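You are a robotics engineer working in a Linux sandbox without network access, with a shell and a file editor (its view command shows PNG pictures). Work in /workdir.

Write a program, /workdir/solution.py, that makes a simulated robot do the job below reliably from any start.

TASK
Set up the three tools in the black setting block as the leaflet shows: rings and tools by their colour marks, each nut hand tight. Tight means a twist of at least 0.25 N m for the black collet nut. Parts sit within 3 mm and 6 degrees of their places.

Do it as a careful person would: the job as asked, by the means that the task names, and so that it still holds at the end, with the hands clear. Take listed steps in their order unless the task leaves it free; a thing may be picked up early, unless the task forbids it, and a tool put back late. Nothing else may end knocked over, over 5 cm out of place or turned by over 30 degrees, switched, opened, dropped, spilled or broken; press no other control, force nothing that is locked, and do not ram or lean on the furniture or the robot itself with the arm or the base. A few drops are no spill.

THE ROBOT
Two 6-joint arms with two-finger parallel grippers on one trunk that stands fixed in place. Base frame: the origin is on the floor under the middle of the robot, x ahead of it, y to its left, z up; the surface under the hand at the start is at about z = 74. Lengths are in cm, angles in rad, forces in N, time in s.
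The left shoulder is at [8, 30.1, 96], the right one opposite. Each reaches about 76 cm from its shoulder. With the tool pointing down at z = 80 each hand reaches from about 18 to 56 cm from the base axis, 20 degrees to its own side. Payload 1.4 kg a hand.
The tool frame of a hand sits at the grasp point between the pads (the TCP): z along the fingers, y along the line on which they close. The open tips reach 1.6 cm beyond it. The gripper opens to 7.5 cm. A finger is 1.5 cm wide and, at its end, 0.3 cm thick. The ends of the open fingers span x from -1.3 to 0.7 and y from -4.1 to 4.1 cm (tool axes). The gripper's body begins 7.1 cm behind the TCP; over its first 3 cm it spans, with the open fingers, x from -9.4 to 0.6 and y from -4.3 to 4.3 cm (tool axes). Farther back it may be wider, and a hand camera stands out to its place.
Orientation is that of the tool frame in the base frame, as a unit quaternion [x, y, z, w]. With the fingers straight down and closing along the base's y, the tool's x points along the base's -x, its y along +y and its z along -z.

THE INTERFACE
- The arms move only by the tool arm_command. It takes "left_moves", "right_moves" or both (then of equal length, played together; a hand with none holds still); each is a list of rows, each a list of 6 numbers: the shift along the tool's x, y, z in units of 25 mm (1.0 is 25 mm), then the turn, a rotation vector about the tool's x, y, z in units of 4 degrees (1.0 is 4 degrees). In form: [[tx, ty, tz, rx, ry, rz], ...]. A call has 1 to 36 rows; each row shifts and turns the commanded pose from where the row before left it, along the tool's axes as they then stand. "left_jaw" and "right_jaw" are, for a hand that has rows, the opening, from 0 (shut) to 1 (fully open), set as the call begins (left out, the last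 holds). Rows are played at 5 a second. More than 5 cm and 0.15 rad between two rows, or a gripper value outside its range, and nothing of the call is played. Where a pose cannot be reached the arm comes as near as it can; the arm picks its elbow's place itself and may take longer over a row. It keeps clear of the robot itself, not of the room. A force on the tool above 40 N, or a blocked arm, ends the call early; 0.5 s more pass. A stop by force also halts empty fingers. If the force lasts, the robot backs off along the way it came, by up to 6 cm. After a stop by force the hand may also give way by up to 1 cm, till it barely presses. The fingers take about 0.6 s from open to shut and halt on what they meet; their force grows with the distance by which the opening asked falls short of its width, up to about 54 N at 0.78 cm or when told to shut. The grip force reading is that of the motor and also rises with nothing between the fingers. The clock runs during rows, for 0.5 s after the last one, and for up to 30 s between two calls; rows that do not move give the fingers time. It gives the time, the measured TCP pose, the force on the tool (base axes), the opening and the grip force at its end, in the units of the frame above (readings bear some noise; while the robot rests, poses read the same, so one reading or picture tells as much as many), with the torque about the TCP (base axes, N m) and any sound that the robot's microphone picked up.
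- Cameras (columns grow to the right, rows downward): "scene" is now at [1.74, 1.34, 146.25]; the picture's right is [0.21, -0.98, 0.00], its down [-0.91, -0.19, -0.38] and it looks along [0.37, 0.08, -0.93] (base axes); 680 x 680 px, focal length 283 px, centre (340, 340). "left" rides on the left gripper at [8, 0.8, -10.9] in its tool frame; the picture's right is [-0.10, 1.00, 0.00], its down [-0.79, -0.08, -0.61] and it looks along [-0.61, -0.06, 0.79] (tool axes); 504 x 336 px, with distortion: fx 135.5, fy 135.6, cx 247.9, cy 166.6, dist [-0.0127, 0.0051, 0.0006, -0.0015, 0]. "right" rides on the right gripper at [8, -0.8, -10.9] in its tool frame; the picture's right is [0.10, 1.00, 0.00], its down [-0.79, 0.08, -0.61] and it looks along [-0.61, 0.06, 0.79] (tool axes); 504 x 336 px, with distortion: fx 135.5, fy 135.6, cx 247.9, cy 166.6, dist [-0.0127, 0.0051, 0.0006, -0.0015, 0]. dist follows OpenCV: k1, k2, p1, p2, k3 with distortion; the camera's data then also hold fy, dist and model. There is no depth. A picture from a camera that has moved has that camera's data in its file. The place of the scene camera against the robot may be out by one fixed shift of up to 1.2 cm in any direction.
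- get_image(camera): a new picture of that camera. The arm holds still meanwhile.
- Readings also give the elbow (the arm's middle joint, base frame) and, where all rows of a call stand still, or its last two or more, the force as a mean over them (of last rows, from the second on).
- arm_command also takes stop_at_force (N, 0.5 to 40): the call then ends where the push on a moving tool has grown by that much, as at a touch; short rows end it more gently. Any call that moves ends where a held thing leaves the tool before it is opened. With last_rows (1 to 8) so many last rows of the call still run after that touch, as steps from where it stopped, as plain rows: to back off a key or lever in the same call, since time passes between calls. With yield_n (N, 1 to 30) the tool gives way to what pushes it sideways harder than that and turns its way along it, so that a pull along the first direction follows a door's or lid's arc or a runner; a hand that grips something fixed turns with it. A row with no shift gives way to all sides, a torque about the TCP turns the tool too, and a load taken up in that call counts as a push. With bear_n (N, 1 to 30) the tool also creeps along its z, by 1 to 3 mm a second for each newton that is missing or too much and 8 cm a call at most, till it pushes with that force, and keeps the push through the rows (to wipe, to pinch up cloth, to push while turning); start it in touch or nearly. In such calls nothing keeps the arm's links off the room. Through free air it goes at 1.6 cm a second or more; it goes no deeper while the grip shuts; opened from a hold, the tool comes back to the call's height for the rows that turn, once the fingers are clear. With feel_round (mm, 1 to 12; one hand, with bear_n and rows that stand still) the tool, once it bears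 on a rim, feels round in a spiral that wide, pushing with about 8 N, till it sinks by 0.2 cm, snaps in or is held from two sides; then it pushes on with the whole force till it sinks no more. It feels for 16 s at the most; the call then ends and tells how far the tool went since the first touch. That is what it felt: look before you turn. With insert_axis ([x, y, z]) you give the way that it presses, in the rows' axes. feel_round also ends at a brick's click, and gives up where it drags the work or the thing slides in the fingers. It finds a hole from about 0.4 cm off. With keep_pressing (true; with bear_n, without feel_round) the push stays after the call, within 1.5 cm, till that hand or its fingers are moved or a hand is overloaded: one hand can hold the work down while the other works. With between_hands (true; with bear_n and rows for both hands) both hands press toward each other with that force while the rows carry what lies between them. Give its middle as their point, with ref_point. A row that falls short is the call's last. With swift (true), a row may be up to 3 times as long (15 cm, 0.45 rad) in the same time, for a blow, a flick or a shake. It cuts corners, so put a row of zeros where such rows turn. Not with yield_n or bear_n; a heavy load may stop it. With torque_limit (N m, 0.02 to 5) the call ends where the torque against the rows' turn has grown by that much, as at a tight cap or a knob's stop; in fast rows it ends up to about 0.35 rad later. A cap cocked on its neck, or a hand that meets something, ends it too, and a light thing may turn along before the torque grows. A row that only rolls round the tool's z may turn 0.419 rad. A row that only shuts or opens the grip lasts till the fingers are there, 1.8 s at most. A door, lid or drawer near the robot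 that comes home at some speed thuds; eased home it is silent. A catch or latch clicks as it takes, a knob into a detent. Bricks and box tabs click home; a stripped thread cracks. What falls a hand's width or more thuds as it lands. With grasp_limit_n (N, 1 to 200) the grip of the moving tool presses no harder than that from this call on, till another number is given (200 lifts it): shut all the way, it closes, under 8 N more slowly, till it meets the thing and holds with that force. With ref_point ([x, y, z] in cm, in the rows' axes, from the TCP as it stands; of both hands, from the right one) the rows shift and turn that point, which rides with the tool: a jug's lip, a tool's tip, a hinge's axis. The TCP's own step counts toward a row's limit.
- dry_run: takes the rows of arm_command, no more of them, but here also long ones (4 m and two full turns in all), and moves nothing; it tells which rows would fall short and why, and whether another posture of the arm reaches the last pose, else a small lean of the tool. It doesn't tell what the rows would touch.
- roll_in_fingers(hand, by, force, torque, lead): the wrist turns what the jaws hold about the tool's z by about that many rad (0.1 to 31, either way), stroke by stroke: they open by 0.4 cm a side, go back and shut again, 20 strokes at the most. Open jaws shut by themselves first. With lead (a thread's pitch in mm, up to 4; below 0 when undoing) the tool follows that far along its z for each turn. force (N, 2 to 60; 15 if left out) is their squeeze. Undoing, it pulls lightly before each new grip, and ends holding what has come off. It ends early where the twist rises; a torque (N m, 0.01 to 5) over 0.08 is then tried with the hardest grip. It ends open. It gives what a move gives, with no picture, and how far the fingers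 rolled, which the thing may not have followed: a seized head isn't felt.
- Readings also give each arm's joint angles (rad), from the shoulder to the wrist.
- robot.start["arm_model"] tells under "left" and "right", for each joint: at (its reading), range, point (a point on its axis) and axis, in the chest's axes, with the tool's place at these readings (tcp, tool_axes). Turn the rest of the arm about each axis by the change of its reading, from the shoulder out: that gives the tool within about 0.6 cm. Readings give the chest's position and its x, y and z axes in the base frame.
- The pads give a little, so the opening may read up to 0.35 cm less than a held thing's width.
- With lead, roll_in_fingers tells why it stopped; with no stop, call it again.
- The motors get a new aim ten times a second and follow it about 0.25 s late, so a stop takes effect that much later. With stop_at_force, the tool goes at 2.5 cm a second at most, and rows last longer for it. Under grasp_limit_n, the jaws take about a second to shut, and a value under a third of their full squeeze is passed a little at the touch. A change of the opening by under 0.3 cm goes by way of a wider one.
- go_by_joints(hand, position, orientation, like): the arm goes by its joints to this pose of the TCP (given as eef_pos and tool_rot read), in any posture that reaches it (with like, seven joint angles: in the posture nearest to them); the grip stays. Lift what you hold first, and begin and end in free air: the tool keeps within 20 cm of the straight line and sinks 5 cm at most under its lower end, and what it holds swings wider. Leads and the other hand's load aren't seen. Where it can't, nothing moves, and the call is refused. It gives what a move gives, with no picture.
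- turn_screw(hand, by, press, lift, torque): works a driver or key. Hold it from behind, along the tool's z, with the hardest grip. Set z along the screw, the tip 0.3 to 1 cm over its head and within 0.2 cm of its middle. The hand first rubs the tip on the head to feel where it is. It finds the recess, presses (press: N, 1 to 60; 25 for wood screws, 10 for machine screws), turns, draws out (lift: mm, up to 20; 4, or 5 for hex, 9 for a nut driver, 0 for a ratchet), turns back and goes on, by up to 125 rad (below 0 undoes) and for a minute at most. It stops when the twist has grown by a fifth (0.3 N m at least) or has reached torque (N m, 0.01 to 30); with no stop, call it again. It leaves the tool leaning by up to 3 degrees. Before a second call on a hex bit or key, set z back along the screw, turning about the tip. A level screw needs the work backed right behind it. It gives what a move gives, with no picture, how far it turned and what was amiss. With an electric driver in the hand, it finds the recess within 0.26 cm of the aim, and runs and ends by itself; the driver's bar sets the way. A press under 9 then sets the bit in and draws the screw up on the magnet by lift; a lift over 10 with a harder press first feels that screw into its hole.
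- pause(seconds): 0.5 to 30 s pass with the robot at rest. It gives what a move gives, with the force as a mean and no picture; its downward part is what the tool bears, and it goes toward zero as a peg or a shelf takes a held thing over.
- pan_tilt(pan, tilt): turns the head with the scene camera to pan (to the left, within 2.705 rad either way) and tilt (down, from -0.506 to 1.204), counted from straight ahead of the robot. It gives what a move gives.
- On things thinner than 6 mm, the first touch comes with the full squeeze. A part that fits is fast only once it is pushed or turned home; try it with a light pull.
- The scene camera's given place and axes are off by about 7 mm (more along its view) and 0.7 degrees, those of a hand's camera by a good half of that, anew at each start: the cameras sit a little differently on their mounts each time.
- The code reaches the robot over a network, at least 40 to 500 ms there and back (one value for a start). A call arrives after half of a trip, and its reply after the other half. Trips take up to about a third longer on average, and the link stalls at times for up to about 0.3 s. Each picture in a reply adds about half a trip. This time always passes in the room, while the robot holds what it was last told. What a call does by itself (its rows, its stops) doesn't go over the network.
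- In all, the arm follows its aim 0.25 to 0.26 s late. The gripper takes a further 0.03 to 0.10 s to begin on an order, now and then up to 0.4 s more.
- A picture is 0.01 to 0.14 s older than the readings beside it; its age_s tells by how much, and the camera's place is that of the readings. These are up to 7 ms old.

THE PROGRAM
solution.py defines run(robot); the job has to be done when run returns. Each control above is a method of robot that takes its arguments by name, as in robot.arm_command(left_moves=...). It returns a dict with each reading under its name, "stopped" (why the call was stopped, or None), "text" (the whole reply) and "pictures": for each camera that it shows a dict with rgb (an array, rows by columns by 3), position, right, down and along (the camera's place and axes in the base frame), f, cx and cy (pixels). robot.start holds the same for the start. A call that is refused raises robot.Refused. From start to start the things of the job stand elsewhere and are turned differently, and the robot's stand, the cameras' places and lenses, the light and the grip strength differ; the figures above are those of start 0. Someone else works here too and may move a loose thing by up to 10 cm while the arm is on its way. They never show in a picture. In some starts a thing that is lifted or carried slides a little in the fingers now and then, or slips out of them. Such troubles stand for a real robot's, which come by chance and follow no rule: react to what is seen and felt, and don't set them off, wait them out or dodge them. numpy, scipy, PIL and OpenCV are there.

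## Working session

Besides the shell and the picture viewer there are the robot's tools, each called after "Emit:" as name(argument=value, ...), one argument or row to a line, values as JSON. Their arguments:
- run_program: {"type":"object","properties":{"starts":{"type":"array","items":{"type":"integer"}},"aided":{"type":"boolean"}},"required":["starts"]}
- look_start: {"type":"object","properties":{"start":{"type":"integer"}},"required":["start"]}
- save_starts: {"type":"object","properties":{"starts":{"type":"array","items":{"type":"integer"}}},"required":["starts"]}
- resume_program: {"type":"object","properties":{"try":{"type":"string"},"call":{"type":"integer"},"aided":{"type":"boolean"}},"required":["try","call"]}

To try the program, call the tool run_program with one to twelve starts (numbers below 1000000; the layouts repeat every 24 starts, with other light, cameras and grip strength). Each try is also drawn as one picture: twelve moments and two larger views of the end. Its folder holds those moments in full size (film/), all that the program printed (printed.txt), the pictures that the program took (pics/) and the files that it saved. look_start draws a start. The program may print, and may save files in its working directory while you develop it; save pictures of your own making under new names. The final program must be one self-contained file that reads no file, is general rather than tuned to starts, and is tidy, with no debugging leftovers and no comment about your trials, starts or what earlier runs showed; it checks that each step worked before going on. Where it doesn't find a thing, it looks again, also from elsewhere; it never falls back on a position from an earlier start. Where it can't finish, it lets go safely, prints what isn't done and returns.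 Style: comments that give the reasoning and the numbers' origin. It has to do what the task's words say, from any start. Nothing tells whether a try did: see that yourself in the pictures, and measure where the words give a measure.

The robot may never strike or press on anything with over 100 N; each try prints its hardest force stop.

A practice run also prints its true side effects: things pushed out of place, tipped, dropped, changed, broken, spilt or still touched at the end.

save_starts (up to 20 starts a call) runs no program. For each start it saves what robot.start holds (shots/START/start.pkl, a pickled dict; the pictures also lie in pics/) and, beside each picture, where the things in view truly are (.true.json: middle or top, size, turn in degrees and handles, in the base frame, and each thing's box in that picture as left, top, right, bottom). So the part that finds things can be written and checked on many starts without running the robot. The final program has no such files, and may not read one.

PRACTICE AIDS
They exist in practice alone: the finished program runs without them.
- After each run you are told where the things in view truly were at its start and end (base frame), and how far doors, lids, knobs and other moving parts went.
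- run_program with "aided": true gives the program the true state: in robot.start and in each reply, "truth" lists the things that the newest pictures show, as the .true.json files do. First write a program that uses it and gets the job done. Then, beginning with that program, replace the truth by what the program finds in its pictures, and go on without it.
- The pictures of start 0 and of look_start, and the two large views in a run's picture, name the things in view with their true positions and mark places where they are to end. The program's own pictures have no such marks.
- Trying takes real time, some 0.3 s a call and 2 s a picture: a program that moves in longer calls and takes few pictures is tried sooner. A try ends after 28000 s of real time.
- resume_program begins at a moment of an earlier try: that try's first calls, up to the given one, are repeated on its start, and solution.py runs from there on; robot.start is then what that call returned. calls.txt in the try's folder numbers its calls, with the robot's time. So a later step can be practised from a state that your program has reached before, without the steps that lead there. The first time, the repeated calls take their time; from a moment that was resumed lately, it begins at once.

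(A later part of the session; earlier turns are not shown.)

View /workdir/tmp/a.png

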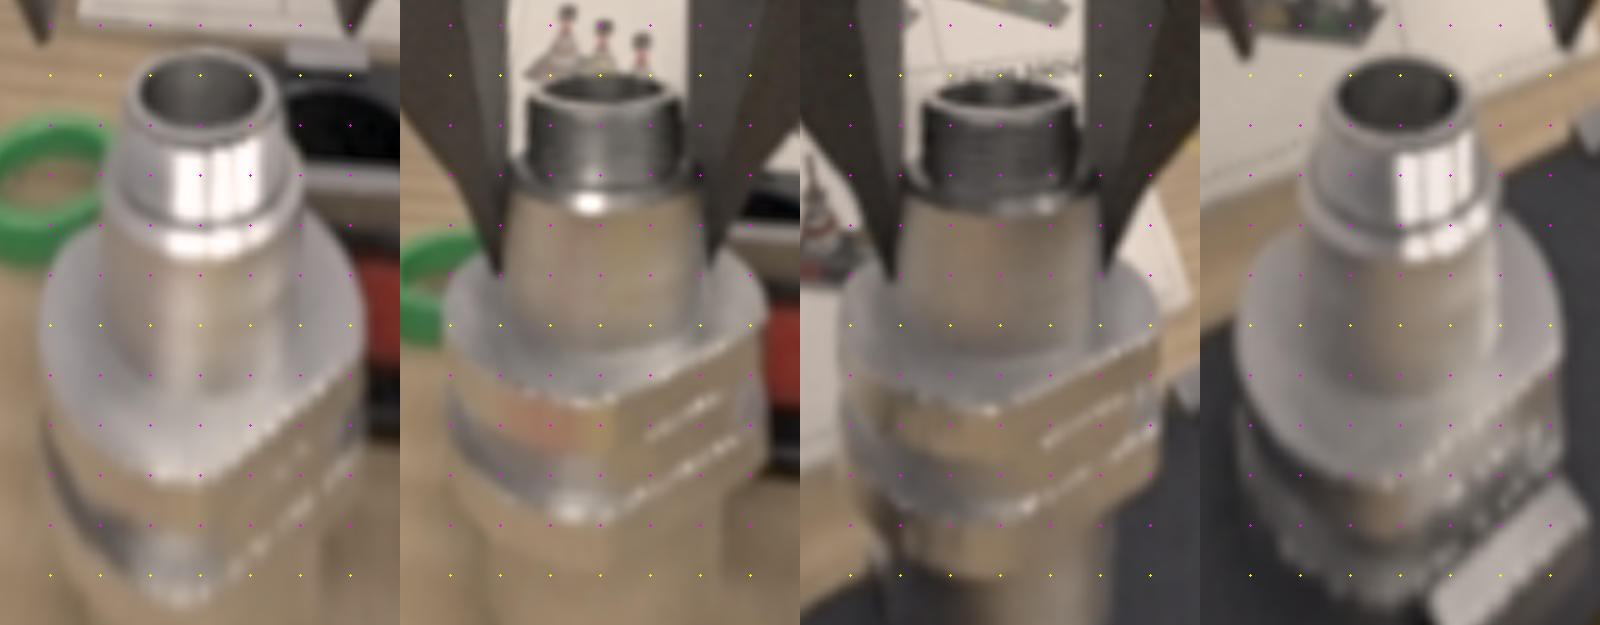

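```bash
cd /workdir && ls && wc -l src/* *.py
```

```text
ba.py
crop.py
fing.py
kin.py
lib.py
mk.sh
mont.py
pics
runs
shots
solution.py
src
start0
t.py
t2.py
t3.py
t4.py
t5.py
t6.py
tmp
util.py
   105 src/a_kin.py
   220 src/b_see.py
   142 src/c_arm.py
    18 src/dev_log.py
    54 src/dev_x.py
   120 src/e_rig.py
    30 src/exp1.py
    21 src/exp2.py
    25 src/exp3.py
    24 src/exp4.py
    20 src/exp5.py
    31 src/exp6.py
   117 ba.py
     4 crop.py
    45 fing.py
    22 kin.py
    42 lib.py
    10 mont.py
   690 solution.py
    17 t.py
    34 t2.py
    31 t3.py
    16 t4.py
    12 t5.py
     8 t6.py
    42 util.py
  1900 total
```

```bash
cd /workdir && cat src/a_kin.py src/b_see.py
```

```text
import numpy as np
import cv2
from scipy.spatial.transform import Rotation

HANDS = ("left", "right")
SIDE = {"left": 1.0, "right": -1.0}
EX, EY, EZ = np.eye(3)
TABLE = 74.0


def rot(v):
    """Rotation matrix of a rotation vector (rad)."""
    return cv2.Rodrigues(np.asarray(v, float))[0]


def rotvec(R):
    return Rotation.from_matrix(R).as_rotvec()


def pose(R, p):
    T = np.eye(4)
    T[:3, :3], T[:3, 3] = R, p
    return T


def inv(T):
    return pose(T[:3, :3].T, -T[:3, :3].T @ T[:3, 3])


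def apply(T, P):
    return np.asarray(P, float) @ T[:3, :3].T + T[:3, 3]


def wrap(a, period=2 * np.pi):
    return (a + period / 2) % period - period / 2


def rz(a):
    c, s = np.cos(a), np.sin(a)
    return np.array([[c, -s, 0], [s, c, 0], [0, 0, 1.0]])


def ry(a):
    c, s = np.cos(a), np.sin(a)
    return np.array([[c, 0, s], [0, 1.0, 0], [-s, 0, c]])


def rx(a):
    c, s = np.cos(a), np.sin(a)
    return np.array([[1.0, 0, 0], [0, c, -s], [0, s, c]])


def attitude(yaw, lean):
    """Tool axes with the closing line level, leaning out by `lean` toward the heading `yaw`."""
    return rz(yaw) @ ry(np.pi - lean)


UPPER, FORE, FORE_RISE = 26.4, np.hypot(24.5, 6.0), np.arctan2(6.0, 24.5)
WRIST, HAND, CRANK = 7.4, 16.63, 4.4
Q_LOW = np.array([-2.583, -1.536, 0.035, -1.536, 0.035, -2.059])
Q_HIGH = np.array([3.019, 2.059, 3.054, 1.536, 3.107, 2.059])


def chain(hand, q):
    """Points and axes of the six joints, and the tool's pose."""
    s = SIDE[hand]
    R1 = rz(-s * q[0])
    p1 = np.array([6.0, 30.0 * s, 96.0])
    p2 = p1 + 2.0 * R1[:, 0]
    p3 = p2 + UPPER * (R1 @ ry(q[1]))[:, 2]
    p4 = p3 + FORE * (R1 @ ry(q[1] + q[2] - np.pi / 2 - FORE_RISE))[:, 0]
    R4 = R1 @ ry(q[1] + q[2] + q[3] - np.pi / 2)
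    p5 = p4 + WRIST * R4[:, 0]
    R5 = R4 @ rz(s * (q[4] - np.pi / 2))
    R = R5 @ rx(-s * q[5]) @ ry(np.pi / 2)
    tcp = p5 + HAND * R[:, 2] + CRANK * R[:, 0]
    points = np.array([p1, p2, p3, p4, p5, p5])
    axes = np.array([-s * EZ, R1[:, 1], R1[:, 1], R1[:, 1], s * R4[:, 2], -s * R5[:, 0]])
    return points, axes, pose(R, tcp)


def forward(hand, q):
    return chain(hand, q)[2]


def inverse(hand, T):
    """Joint angles for a tool pose (elbow up), or None beyond the arm's length."""
    s = SIDE[hand]
    R = T[:3, :3]
    w = T[:3, 3] - HAND * R[:, 2] - CRANK * R[:, 0] - [6.0, 30.0 * s, 96.0]
    heading = np.arctan2(w[1], w[0])
    L = rz(-heading) @ R
    swing = np.arcsin(np.clip(L[1, 2], -1, 1))
    pitch = np.arctan2(-L[2, 2], L[0, 2])
    r = np.hypot(w[0], w[1]) - 2.0 - WRIST * np.cos(pitch)
    h = w[2] + WRIST * np.sin(pitch)
    c = (r * r + h * h - UPPER ** 2 - FORE ** 2) / (2 * UPPER * FORE)
    if abs(c) > 1:
        return None
    bend = np.arccos(c)
    q1 = np.arctan2(r, h) - np.arctan2(FORE * np.sin(bend), UPPER + FORE * c)
    q2 = bend + FORE_RISE
    X = (ry(pitch) @ rz(swing)).T @ L @ ry(-np.pi / 2)
    return np.array([-s * heading, q1, q2, wrap(pitch + np.pi / 2 - q1 - q2),
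                     np.pi / 2 + s * swing, -s * np.arctan2(X[2, 1], X[1, 1])])


# ---------------------------------------------------------------------------------------------
# Pictures, and fitting outlines to their edges

WOOD = np.array([1.24, 1.0, 0.74], np.float32)   # every picture is balanced to give the bench this colour
DARK, BRIGHT = (-1, -1, -1), (1, 1, 1)


class Shot:
    """One picture with its camera. `C` is the camera's pose (axes: right, down, along)."""

    def __init__(self, picture):
        self.C = pose(np.array([picture[k] for k in ("right", "down", "along")]).T, picture["position"])
        self.focal = np.array([picture["f"], picture.get("fy", picture["f"])])
        self.centre = np.array([picture["cx"], picture["cy"]]) - 0.5    # pixel middles lie at whole numbers
        self.dist = picture.get("dist")
        self.image = cv2.GaussianBlur(np.asarray(picture["rgb"], np.float32), (0, 0), 0.6)
        self.clear = np.ones(self.image.shape[:2], bool)                # False where the robot hides the room
        self.softened = {}

    def balance(self):
        """Take out the camera's brightness and colour cast, by the wood that fills most of the bench."""
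        x, y = np.meshgrid(np.arange(28.0, 76.0, 1.5), np.arange(-60.0, 60.0, 1.5))
        P = np.c_[x.ravel(), y.ravel(), np.full(x.size, TABLE)]
        rgb = self.sample(self.project(P[self.sees(P)])) if self.sees(P).any() else np.zeros((0, 3))
        wood = rgb[(rgb[:, 0] > 1.25 * rgb[:, 2]) & (rgb[:, 0] < 2.6 * rgb[:, 2]) & (rgb[:, 1] > 25)]
        level = np.median(wood, axis=0) if len(wood) > 30 else self.image.mean() * WOOD
        self.image *= (WOOD / level).astype(np.float32)

    def project(self, P, C=None):
        C = self.C if C is None else C
        X = (np.asarray(P, float) - C[:3, 3]) @ C[:3, :3]
        z = np.maximum(X[..., 2], 1e-2)
        x, y = X[..., 0] / z, X[..., 1] / z
        if self.dist is not None:
            k1, k2, p1, p2 = self.dist[:4]
            r2 = np.minimum(x * x + y * y, 6.0)
            g = 1 + k1 * r2 + k2 * r2 * r2
            x, y = (x * g + 2 * p1 * x * y + p2 * (r2 + 2 * np.minimum(x * x, 6.0)),
                    y * g + 2 * p2 * x * y + p1 * (r2 + 2 * np.minimum(y * y, 6.0)))
        return np.stack([x, y], axis=-1) * self.focal + self.centre

    def open_at(self, uv, margin=3):
        h, w = self.clear.shape
        u, v = uv[..., 0], uv[..., 1]
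        inside = (u > margin) & (u < w - 1 - margin) & (v > margin) & (v < h - 1 - margin)
        return inside & self.clear[np.clip(v, 0, h - 1).astype(int), np.clip(u, 0, w - 1).astype(int)]

    def sees(self, P, C=None):
        C = self.C if C is None else C
        return self.open_at(self.project(P, C)) & ((P - C[:3, 3]) @ C[:3, 2] > 1.0)

    def sample(self, uv, blur=0):
        if blur and blur not in self.softened:
            self.softened[blur] = cv2.GaussianBlur(self.image, (0, 0), blur)
        flat = np.clip(uv, -9.0, 999.0).astype(np.float32).reshape(-1, 2)
        n, width = len(flat), 1000                                      # remap takes maps of limited size only
        grid = np.concatenate([flat, np.zeros((width - n % width, 2), np.float32)]).reshape(-1, width, 2)
        out = cv2.remap(self.softened[blur] if blur else self.image, grid, None, cv2.INTER_LINEAR,
                        borderMode=cv2.BORDER_REPLICATE)
        return out.reshape(-1, 3)[:n].reshape(uv.shape[:-1] + (3,))


class Outline:
    """Points on the edges of a model, each with the edge's direction, the way out of the thing, and
    the colour by which the thing differs from what lies beyond (zero: either way round)."""

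    def __init__(self):
        self.P, self.along, self.out, self.step = (np.zeros((0, 3)) for _ in range(4))

    def add(self, P, along, out, step):
        step = np.asarray(step, float)
        step = step / np.maximum(np.linalg.norm(step, axis=-1, keepdims=True), 1e-9)
        for name, value in zip(("P", "along", "out", "step"), (P, along, out, step)):
            setattr(self, name, np.vstack([getattr(self, name), np.broadcast_to(value, np.shape(P))]))

    def line(self, a, b, n, out, step):
        a, b = np.array(a, float), np.array(b, float)
        share = 0.07 + 0.86 * (np.arange(n) + 0.5) / n                  # corners are blurred: keep off them
        self.add(a + np.outer(share, b - a), (b - a) / np.linalg.norm(b - a), out, step)

    def keep(self, mask):
        self.P, self.along, self.out, self.step = self.P[mask], self.along[mask], self.out[mask], self.step[mask]
        return self

    def placed(self, T):
        other = Outline()
        other.add(apply(T, self.P), self.along @ T[:3, :3].T, self.out @ T[:3, :3].T, self.step)
        return other

    def drawn(self, shot, C=None):
        """Pixel, outward normal and visibility of each point."""
        uv = shot.project(self.P, C)
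        t = shot.project(self.P + 0.05 * self.along, C) - uv
        normal = t[:, ::-1] * [-1, 1] / (np.linalg.norm(t, axis=1, keepdims=True) + 1e-9)
        outward = ((shot.project(self.P + 0.05 * self.out, C) - uv) * normal).sum(axis=1)
        return uv, normal * np.where(outward < 0, -1, 1)[:, None], shot.sees(self.P, C)

    def contrast(self, difference):
        """How well colour differences across the edges (points on the first axis) agree with the model."""
        step = self.step.reshape((len(self.P),) + (1,) * (difference.ndim - 2) + (3,))
        return np.where(step.any(axis=-1), (difference * step).sum(axis=-1), np.linalg.norm(difference, axis=-1))

    def match(self, shot, C, reach):
        """The strongest fitting edge within `reach` px across each point: indices, pixels, normals."""
        uv, normal, ok = self.drawn(shot, C)
        offsets = np.arange(-reach - 1, reach + 1.01, 0.5)
        across = uv[:, None] + offsets[:, None] * normal[:, None]
        side = 0.8 * (normal[:, ::-1] * [-1, 1])[:, None]
        profile = (shot.sample(across - side) + shot.sample(across) + shot.sample(across + side)) / 3
        g, offsets = self.contrast(profile[:, :-2] - profile[:, 2:]), offsets[1:-1]
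        best = np.argmax((g * (1 - 0.3 * (offsets / reach) ** 2))[:, 1:-1], axis=1) + 1
        a, b, c = (g[np.arange(len(g)), best + k] for k in (-1, 0, 1))
        shift = offsets[best] + 0.25 * (a - c) / np.minimum(a - 2 * b + c, -1e-6)
        ok &= (b > 0.03) & (b >= a) & (b >= c)                          # 0.03 is about twice the grain
        return np.nonzero(ok)[0], (uv + shift[:, None] * normal)[ok], normal[ok]


def robust_fit(residuals, x, mean, information, scale, sigma=0.7, rounds=3):
    """Gauss-Newton on pixel residuals with Cauchy weights and a Gaussian prior. Neighbouring edge points
    err together, so `sigma` is set well above the 0.25 px by which they scatter."""
    for _ in range(rounds):
        r = residuals(x)
        J = np.array([(residuals(x + 1e-4 * e) - r) / 1e-4 for e in np.eye(len(x))]).T
        weight = 1 / (1 + (r / scale) ** 2) / sigma ** 2
        H = J.T @ (J * weight[:, None]) + information
        x = x - np.linalg.solve(H, J.T @ (weight * r) + information @ (x - mean))
    return x, np.linalg.inv(H), residuals(x)


def nudged(C, x):
    """The pose turned about its own origin by x[:3] and shifted by x[3:], both in the outer frame."""
    return pose(rot(x[:3]) @ C[:3, :3], C[:3, 3] + x[3:])


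def fit_camera(shot, outline, C0, covariance):
    """Fit a camera's pose to an outline, from the belief C0 with that covariance.
    Returns the nudge, its covariance, and the share of the visible points that lie on an edge."""
    information = np.linalg.inv(covariance)
    uv, normal, visible = outline.drawn(shot, C0)
    if visible.sum() < 12:
        return np.zeros(6), covariance, 0.0

    def refine(x, reaches):
        for reach in reaches:
            index, found, n = outline.match(shot, nudged(C0, x), reach)
            x, cov, r = robust_fit(
                lambda v: ((shot.project(outline.P[index], nudged(C0, v)) - found) * n).sum(axis=1),
                x, np.zeros(6), information, reach / 4)
        return x, cov, (np.abs(r) < 0.8).sum() / max(shot.sees(outline.P, nudged(C0, x)).sum(), 12)

    draws = np.random.default_rng(0).standard_normal((1500, 6)) @ np.linalg.cholesky(covariance).T
    spread = np.mean([np.median(np.abs(shot.project(outline.P[visible], nudged(C0, x)) - uv[visible]))
                      for x in draws[:10]])
    if spread < 1.0:
        return refine(np.zeros(6), (4, 2, 2))
    # Too unsure for a local search: score poses drawn from the belief on a blurred picture first.
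    scores = []
    for x in draws:
        p = shot.project(outline.P, nudged(C0, x))
        g = outline.contrast(shot.sample(p - 2.5 * normal, 2.0) - shot.sample(p + 2.5 * normal, 2.0))
        scores.append(np.clip(g, -0.2, 0.2)[shot.open_at(p)].sum())
    starts = [np.zeros(6)] + list(draws[np.argsort(scores)[-5:]])
    return max((refine(x, (7, 4, 3, 2, 2)) for x in starts), key=lambda fit: fit[2])


# The setting block and the bench round it, measured in hand-camera pictures. Origin: on the bench
# under the middle bore. The block is bolted down with its length along y, the red place on the left.
COLOURS = ("red", "yellow", "green")
BORE_Y = {"red": 10.0, "yellow": 0.0, "green": -10.0}
BLOCK_TOP = 4.0
PAINT = {"red": (0.85, 0.35, 0.35), "yellow": (0.75, 0.65, 0.1), "green": (0.3, 0.85, 0.4)}


def ring_of(n):
    angle = np.linspace(0, 2 * np.pi, n, endpoint=False)
    return np.c_[np.cos(angle), np.sin(angle), np.zeros(n)]


def bench_outline(origin, eye, empty=COLOURS):
    """The fixed edges that a camera at `eye` can see; `empty` names the bores that hold nothing."""
    x, y, z = eye - origin
    o = Outline()
    for colour, m in BORE_Y.items():
        if x < -6.0:
            for s in (1, -1):
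                o.line((-4.13, m + 2.57 * s, 1.2), (-4.13, m + 2.57 * s, 3.66), 4, s * EY, PAINT[colour])
            for h, s in ((1.2, -1), (3.66, 1)):
                o.line((-4.13, m - 2.57, h), (-4.13, m + 2.57, h), 7, s * EZ, PAINT[colour])
        if colour in empty:
            u = ring_of(20)
            u = u[np.abs(u[:, 0]) < 0.75]                               # the rest lies behind the lugs
            o.add(2.37 * u + (0, m, BLOCK_TOP), np.cross(EZ, u), u, DARK)
    if x < 3.9:
        for a, b in ((-14, -12), (-7.5, -2.5), (2.5, 7.5), (12, 14)):
            o.line((3.91, a, 4.04), (3.91, b, 4.04), 4, EX + EZ, DARK)
    if x < -4.8:
        o.line((-4.81, -16.4, 0), (-4.81, 16.4, 0), 30, -EX - EZ, DARK)
    for s in (1, -1):
        if y * s > 16.4:
            o.line((-4.8, 16.41 * s, 0), (4.8, 16.41 * s, 0), 8, s * EY, DARK)
        if 14.5 - y * s > 0.9 * (z - BLOCK_TOP):
            o.line((-0.8, 14.48 * s, 4.04), (3.9, 14.48 * s, 4.04), 6, s * EY + EZ, DARK)
        for tape in (40.89, -40.99):                                    # the yellow tapes, 1.9 cm wide
            o.line((-22, tape + 0.96 * s, 0), (30, tape + 0.96 * s, 0), 24, s * EY, (0.1, 0.25, -1))
    if x > -23.5:
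        o.line((-24.54, -70, 0), (-24.54, 70, 0), 50, -EX, (1, 0.5, -0.3))   # the bench's front edge
    return o.placed(pose(np.eye(3), origin))


def find_block(shot):
    """Where the block's origin lies, by sliding the bench's outline over the scene picture."""
    outline = bench_outline(np.array([55.0, 0.0, TABLE]), shot.C[:3, 3])
    _, normal, _ = outline.drawn(shot)
    shifts = np.array([(x, y, 0) for x in np.arange(-20, 20, 0.6) for y in np.arange(-40, 40, 0.6)])
    uv = shot.project(outline.P[:, None] + shifts)
    across = 2.0 * normal[:, None]
    g = outline.contrast(shot.sample(uv - across, 1.5) - shot.sample(uv + across, 1.5))
    return shifts[np.argmax(np.clip(g, -0.2, 0.2).sum(axis=0))] + (55.0, 0.0, TABLE)
```

```bash
cd /workdir && cat src/c_arm.py src/e_rig.py
```

```text
# ---------------------------------------------------------------------------------------------
# The hands

OPEN = 7.5
# Edges of the left hand as its camera sees them (the right hand is the mirror image), triangulated at
# several openings: which finger (0: the motor behind them), two ends, the way out along y, points.
# A finger's y counts outward from its pad.
HAND_EDGES = ((-1, (0.58, 0.28, 1.20), (0.56, 0.60, -0.51), 1, 6), (-1, (0.59, 0.63, -1.07), (0.59, 2.17, -4.73), 1, 14),
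              (1, (0.56, 0.31, 1.22), (0.57, 0.61, -0.48), 1, 6), (1, (0.57, 0.67, -1.06), (0.57, 1.83, -3.84), 1, 10),
              (-1, (-1.18, 0.0, 0.84), (-3.73, 0.12, -2.12), -1, 14), (1, (-1.15, 0.0, 0.84), (-3.64, 0.14, -2.02), -1, 14),
              (0, (-3.70, 2.65, -10.06), (-3.76, 2.72, -13.51), 1, 8), (0, (-3.76, -2.75, -10.09), (-3.73, -2.75, -13.52), -1, 8))
# A finger's sections from the tip back: z, how far it reaches along -x, its thickness. Its front is at x = 0.6.
FINGER = ((1.6, 0.9, 0.3), (0.4, 1.55, 0.45), (-0.8, 2.6, 0.7), (-2.0, 3.65, 1.1), (-3.3, 4.8, 1.65),
          (-4.6, 9.4, 2.2), (-6.0, 9.4, 2.9))


def hand_outline(hand, opening):
    outline = Outline()
    for finger, a, b, out, n in HAND_EDGES:
        mirror, slide = np.array([1, (finger or 1) * SIDE[hand], 1]), abs(finger) * opening / 2 * EY
        outline.line((a + slide) * mirror, (b + slide) * mirror, n, out * EY * mirror, DARK)
    return outline


def hand_pieces(opening):
    """Corners of the convex pieces of a hand that its own camera sees, in tool axes."""
    pieces = [np.array([(x, s * (opening / 2 + y), z) for z, back, thick in FINGER[k:k + 2]
                        for x in (0.6, -back) for y in (0, thick)])
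              for s in (1, -1) for k in range(len(FINGER) - 1)]
    for (x0, x1), half, (z0, z1) in (((-1.0, 0.6), 4.0, (-7.1, -5.8)), ((-9.4, 0.0), 4.4, (-8.5, -7.0)),
                                     ((-7.0, -2.5), 2.8, (-15.5, -8.5))):
        pieces.append(np.array([(x, y, z) for x in (x0, x1) for y in (-half, half) for z in (z0, z1)]))
    return pieces


# ---------------------------------------------------------------------------------------------
# What an arm's readings truly mean

# Unknowns of one arm and their spread: six joint offsets, the backlash of six joints, and a turn and
# shift each of the shoulder and of the tool. The shoulder's shift takes up the scene camera's error too.
ARM_SPREAD = np.r_[[0.035] * 6, [0.002] * 6, [0.02] * 3, [1.5] * 3, [0.01] * 3, [0.2] * 3]
# What these leave unexplained is about 0.2 degrees and 0.7 mm at the tool, and changes with the posture.
LOCAL_SPREAD = np.r_[[0.0035] * 3, [0.07] * 3]
# Friction lets each joint rest this far behind its command (rad), measured by stepping to and fro.
PLAY = np.radians([0.25, 0.75, 0.7, 0.5, 0.45, 0.4])
STIFFNESS = np.array([80.0, 80.0, 80.0, 10.0, 10.0, 10.0])             # N m per rad, from the sag under a chuck


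def lever(point):
    """Carries a small turn and shift (see `nudged`) to a place that lies `point` away."""
    A = np.eye(6)
    A[3:, :3] = np.cross(np.eye(3), point).T
    return A


def difference(A, B):
    """The nudge that takes pose B to pose A."""
    return np.r_[rotvec(A[:3, :3] @ B[:3, :3].T), A[:3, 3] - B[:3, 3]]


class Arm:
    def __init__(self, hand, start):
        self.hand = hand
        self.shoulder = pose(np.eye(3), (6.0, 30.0 * SIDE[hand], 96.0))
        self.aim = pose(Rotation.from_quat(start[hand + "_tool_rot"]).as_matrix(), start[hand + "_eef_pos"])
        self.mount = inv(self.aim) @ Shot(start["pictures"][hand]).C
        self.theta, self.covariance = np.zeros(24), np.diag(ARM_SPREAD ** 2)
        self.sightings = []
        self.way = np.zeros(6)                # -1 to 1: the way each joint last moved
        self.bias, self.play = np.zeros(6), PLAY.copy()
        self.force, self.exerted = np.zeros(3), np.zeros(3)             # asked of the hand, and so far ramped up
        self.held = None
        self.read(start)
        self.wanted, self.local, self.local_q = self.q, np.zeros(6), self.q

    def read(self, reply):
        self.q = np.delete(reply[self.hand + "_joint angles"], 2)       # the third reading is always zero
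        self.opening = reply[self.hand + "_opening"]

    def feel_friction(self, before):
        """After a move in free air, put what each joint fell short down to its sag and its play."""
        short = (self.wanted - self.q) * (np.abs(self.way) > 0.99)
        self.bias += 0.75 * short
        self.play = np.clip(self.play + 0.15 * short * self.way, 0.4 * PLAY, 2 * PLAY)
        self.wanted = self.q

    def ends(self, theta):
        base = self.shoulder @ pose(rot(theta[12:15]), theta[15:18]) @ inv(self.shoulder)
        return base, pose(rot(theta[18:21]), theta[21:24])

    def model(self, q, way, theta):
        """The tool's true pose by the model, and how it changes with the unknowns."""
        points, axes, T = chain(self.hand, q + theta[:6] + theta[6:12] * way)
        base, tool = self.ends(theta)
        T, points, axes = base @ T @ tool, apply(base, points), axes @ base[:3, :3].T
        joints = np.hstack([axes, np.cross(axes, T[:3, 3] - points)]).T
        return T, np.hstack([joints, joints * way, lever(T[:3, 3] - points[0]), np.kron(np.eye(2), T[:3, :3])])

    def local_at(self, q):
        """The last picture's leftover error holds for postures within about 0.4 rad of its own."""
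        return self.local * np.exp(-np.sum((q - self.local_q) ** 2) / 0.4 ** 2)

    def true(self, q=None):
        q = self.q if q is None else q
        return nudged(self.model(q, self.way, self.theta)[0], self.local_at(q))

    def joints(self, T, way=0.0):
        """The readings at which the tool truly stands at T, or None beyond the arm's length."""
        base, tool = self.ends(self.theta)
        offsets = self.theta[:6] + self.theta[6:12] * way
        q = inverse(self.hand, inv(base) @ T @ inv(tool))
        if q is not None:
            q = inverse(self.hand, inv(base) @ nudged(T, -self.local_at(q - offsets)) @ inv(tool))
        return None if q is None else q - offsets

    def camera(self):
        """The belief about the camera's pose, and its covariance."""
        J, T = self.model(self.q, self.way, self.theta)[1], self.true()
        A = lever(T[:3, :3] @ self.mount[:3, 3])
        return T @ self.mount, A @ (J @ self.covariance @ J.T + np.diag((1.5 * LOCAL_SPREAD) ** 2)) @ A.T

    def learn(self, C, covariance):
        """Take in a measured camera pose, and fit the unknowns anew to all that has been measured."""
        T = C @ inv(self.mount)
        A = lever(T[:3, 3] - C[:3, 3])
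        local = np.diag(LOCAL_SPREAD ** 2)
        self.sightings = self.sightings[:8] + self.sightings[8:][-50:]  # the first ones span the whole bench
        self.sightings.append((self.q, self.way.copy(), T, np.linalg.inv(A @ covariance @ A.T + local)))
        for _ in range(2):
            H, g = np.diag(ARM_SPREAD ** -2.0), -self.theta / ARM_SPREAD ** 2
            for k, (q, way, seen, information) in enumerate(self.sightings):
                predicted, J = self.model(q, way, self.theta)
                r = difference(seen, predicted)
                weight = 1 / (1 + r @ information @ r / 30) if len(self.sightings) > 8 else 1.0
                H += weight * J.T @ information @ J
                g += weight * J.T @ information @ r
            self.covariance = np.linalg.inv(H)
            self.theta = self.theta + self.covariance @ g
        left_over = difference(T, self.model(self.q, self.way, self.theta)[0])
        self.local, self.local_q = local @ self.sightings[-1][3] @ left_over, self.q


# ---------------------------------------------------------------------------------------------
# Moving and looking

class Trouble(Exception):
    """A step could not be done as planned."""


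def between(A, B, step=3.0, turn=0.085):
    """Poses on the straight way from A (left out) to B. The default steps leave room, within a row's
    limits of 5 cm and 0.15 rad, for the jump that takes up the joints' play."""
    d = difference(B, A)
    n = int(max(np.linalg.norm(d[3:]) / step, np.linalg.norm(d[:3]) / turn)) + 1
    return [nudged(A, d * k / n) for k in range(1, n + 1)]


def shifted(T, by):
    return pose(T[:3, :3], T[:3, 3] + by)


def in_range(q, margin=0.0):
    return q is not None and (q > Q_LOW + margin).all() and (q < Q_HIGH - margin).all()


def hide(shot, pieces):
    """Mask convex pieces that stand between the camera and the room."""
    mask = np.zeros(shot.clear.shape, np.uint8)
    for P in pieces:
        cv2.fillConvexPoly(mask, cv2.convexHull(np.clip(shot.project(P), -2000, 2000).astype(np.int32)), 1)
    shot.clear &= cv2.dilate(mask, np.ones((5, 5))) == 0


class Rig:
    def __init__(self, robot):
        self.robot = robot
        self.arms = {hand: Arm(hand, robot.start) for hand in HANDS}
        self.reply = robot.start

    def commands(self, arm, route):
        """Commanded poses for a route of wanted readings. Each joint is led by its play, its sag, and
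        the stretch of its spring that gives the force asked of the hand."""
        poses, last = [], arm.wanted
        for q in route:
            arm.way = np.clip(arm.way + (q - last) / 0.0015, -1, 1)
            arm.exerted += np.clip(arm.force - arm.exerted, -2.0, 2.0)  # 2 N a row keeps it gentle
            points, axes, T = chain(arm.hand, q)
            stretch = np.cross(axes, T[:3, 3] - points) @ arm.exerted / 100 / STIFFNESS
            target = forward(arm.hand, np.clip(q + arm.bias + arm.play * arm.way + stretch, Q_LOW, Q_HIGH))
            poses += between(poses[-1] if poses else arm.aim, target, 4.8, 0.145)
            last = q
        arm.wanted = last
        return poses

    def play(self, routes, jaw=None, free=True, **options):
        """Play routes of joint readings, keyed by arm. In free air the joints' friction is learnt anew."""
        before = {arm: arm.q for arm in routes}
        paths = {arm: self.commands(arm, route) for arm, route in routes.items()}
        length = max(map(len, paths.values()))
        for first in range(0, length, 36):
            for arm, path in paths.items():
                rows = []
                for k in range(first, min(first + 36, length)):
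                    step, arm.aim = inv(arm.aim) @ path[min(k, len(path) - 1)], path[min(k, len(path) - 1)]
                    rows.append([*(step[:3, 3] / 2.5).tolist(), *(np.degrees(rotvec(step[:3, :3])) / 4).tolist()])
                options[arm.hand + "_moves"] = rows
                if jaw is not None:
                    options[arm.hand + "_jaw"] = float(np.clip(jaw / OPEN, 0, 1))
            self.reply = self.robot.arm_command(**options)
            for arm in self.arms.values():
                arm.read(self.reply)
            if self.reply["stopped"]:
                break
        if free and not self.reply["stopped"]:
            for arm in routes:
                arm.feel_friction(before[arm])
        return self.reply

    def route(self, arm, poses):
        """The readings for a list of true poses."""
        route, way, last = [], arm.way, arm.wanted
        for T in poses:
            q = arm.joints(T, way)
            if not in_range(q):
                raise Trouble("a pose lies beyond the %s arm's reach" % arm.hand)
            way = np.clip(way + (q - last) / 0.0015, -1, 1)
            last = arm.joints(T, way)
            route.append(last)
        return route

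    def go(self, arm, *goals, step=3.0, **options):
        """Straight on through the goals (true poses), slowing down at the last."""
        poses = [arm.true(arm.wanted)]
        for T in goals:
            poses += between(poses[-1], T, step)
        d = difference(poses[-2], poses[-1])
        poses[-1:] = [nudged(poses[-1], d * share) for share in (0.35, 0.08, 0.0)]
        return self.play({arm: self.route(arm, poses[1:])}, **options)

    def settle(self, arm, T, tolerance=0.07):
        for _ in range(3):
            d = difference(T, arm.true())
            if np.linalg.norm(d[3:]) < tolerance and np.linalg.norm(d[:3]) < 0.01:
                break
            self.play({arm: self.route(arm, [T, T])})

    def look(self, arm):
        """A picture by this hand's camera, with the camera's pose fitted to the bench."""
        shot = Shot(self.robot.get_image(camera=arm.hand)["pictures"][arm.hand])
        shot.C, prior = arm.camera()
        hide(shot, [apply(arm.true(), P) for P in hand_pieces(arm.opening)])
        shot.balance()
        x, covariance, share = fit_camera(shot, bench_outline(self.origin, shot.C[:3, 3], self.empty), shot.C, prior)
        if share > 0.35:
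            # The arm's own belief went into the fit; take it out again, or it would count twice.
            wide = np.linalg.inv(np.linalg.inv(covariance) - 0.96 * np.linalg.inv(prior))
            arm.learn(nudged(shot.C, wide @ np.linalg.solve(covariance, x)), wide)
            shot.C = arm.camera()[0]
        shot.share = share
        return shot
```

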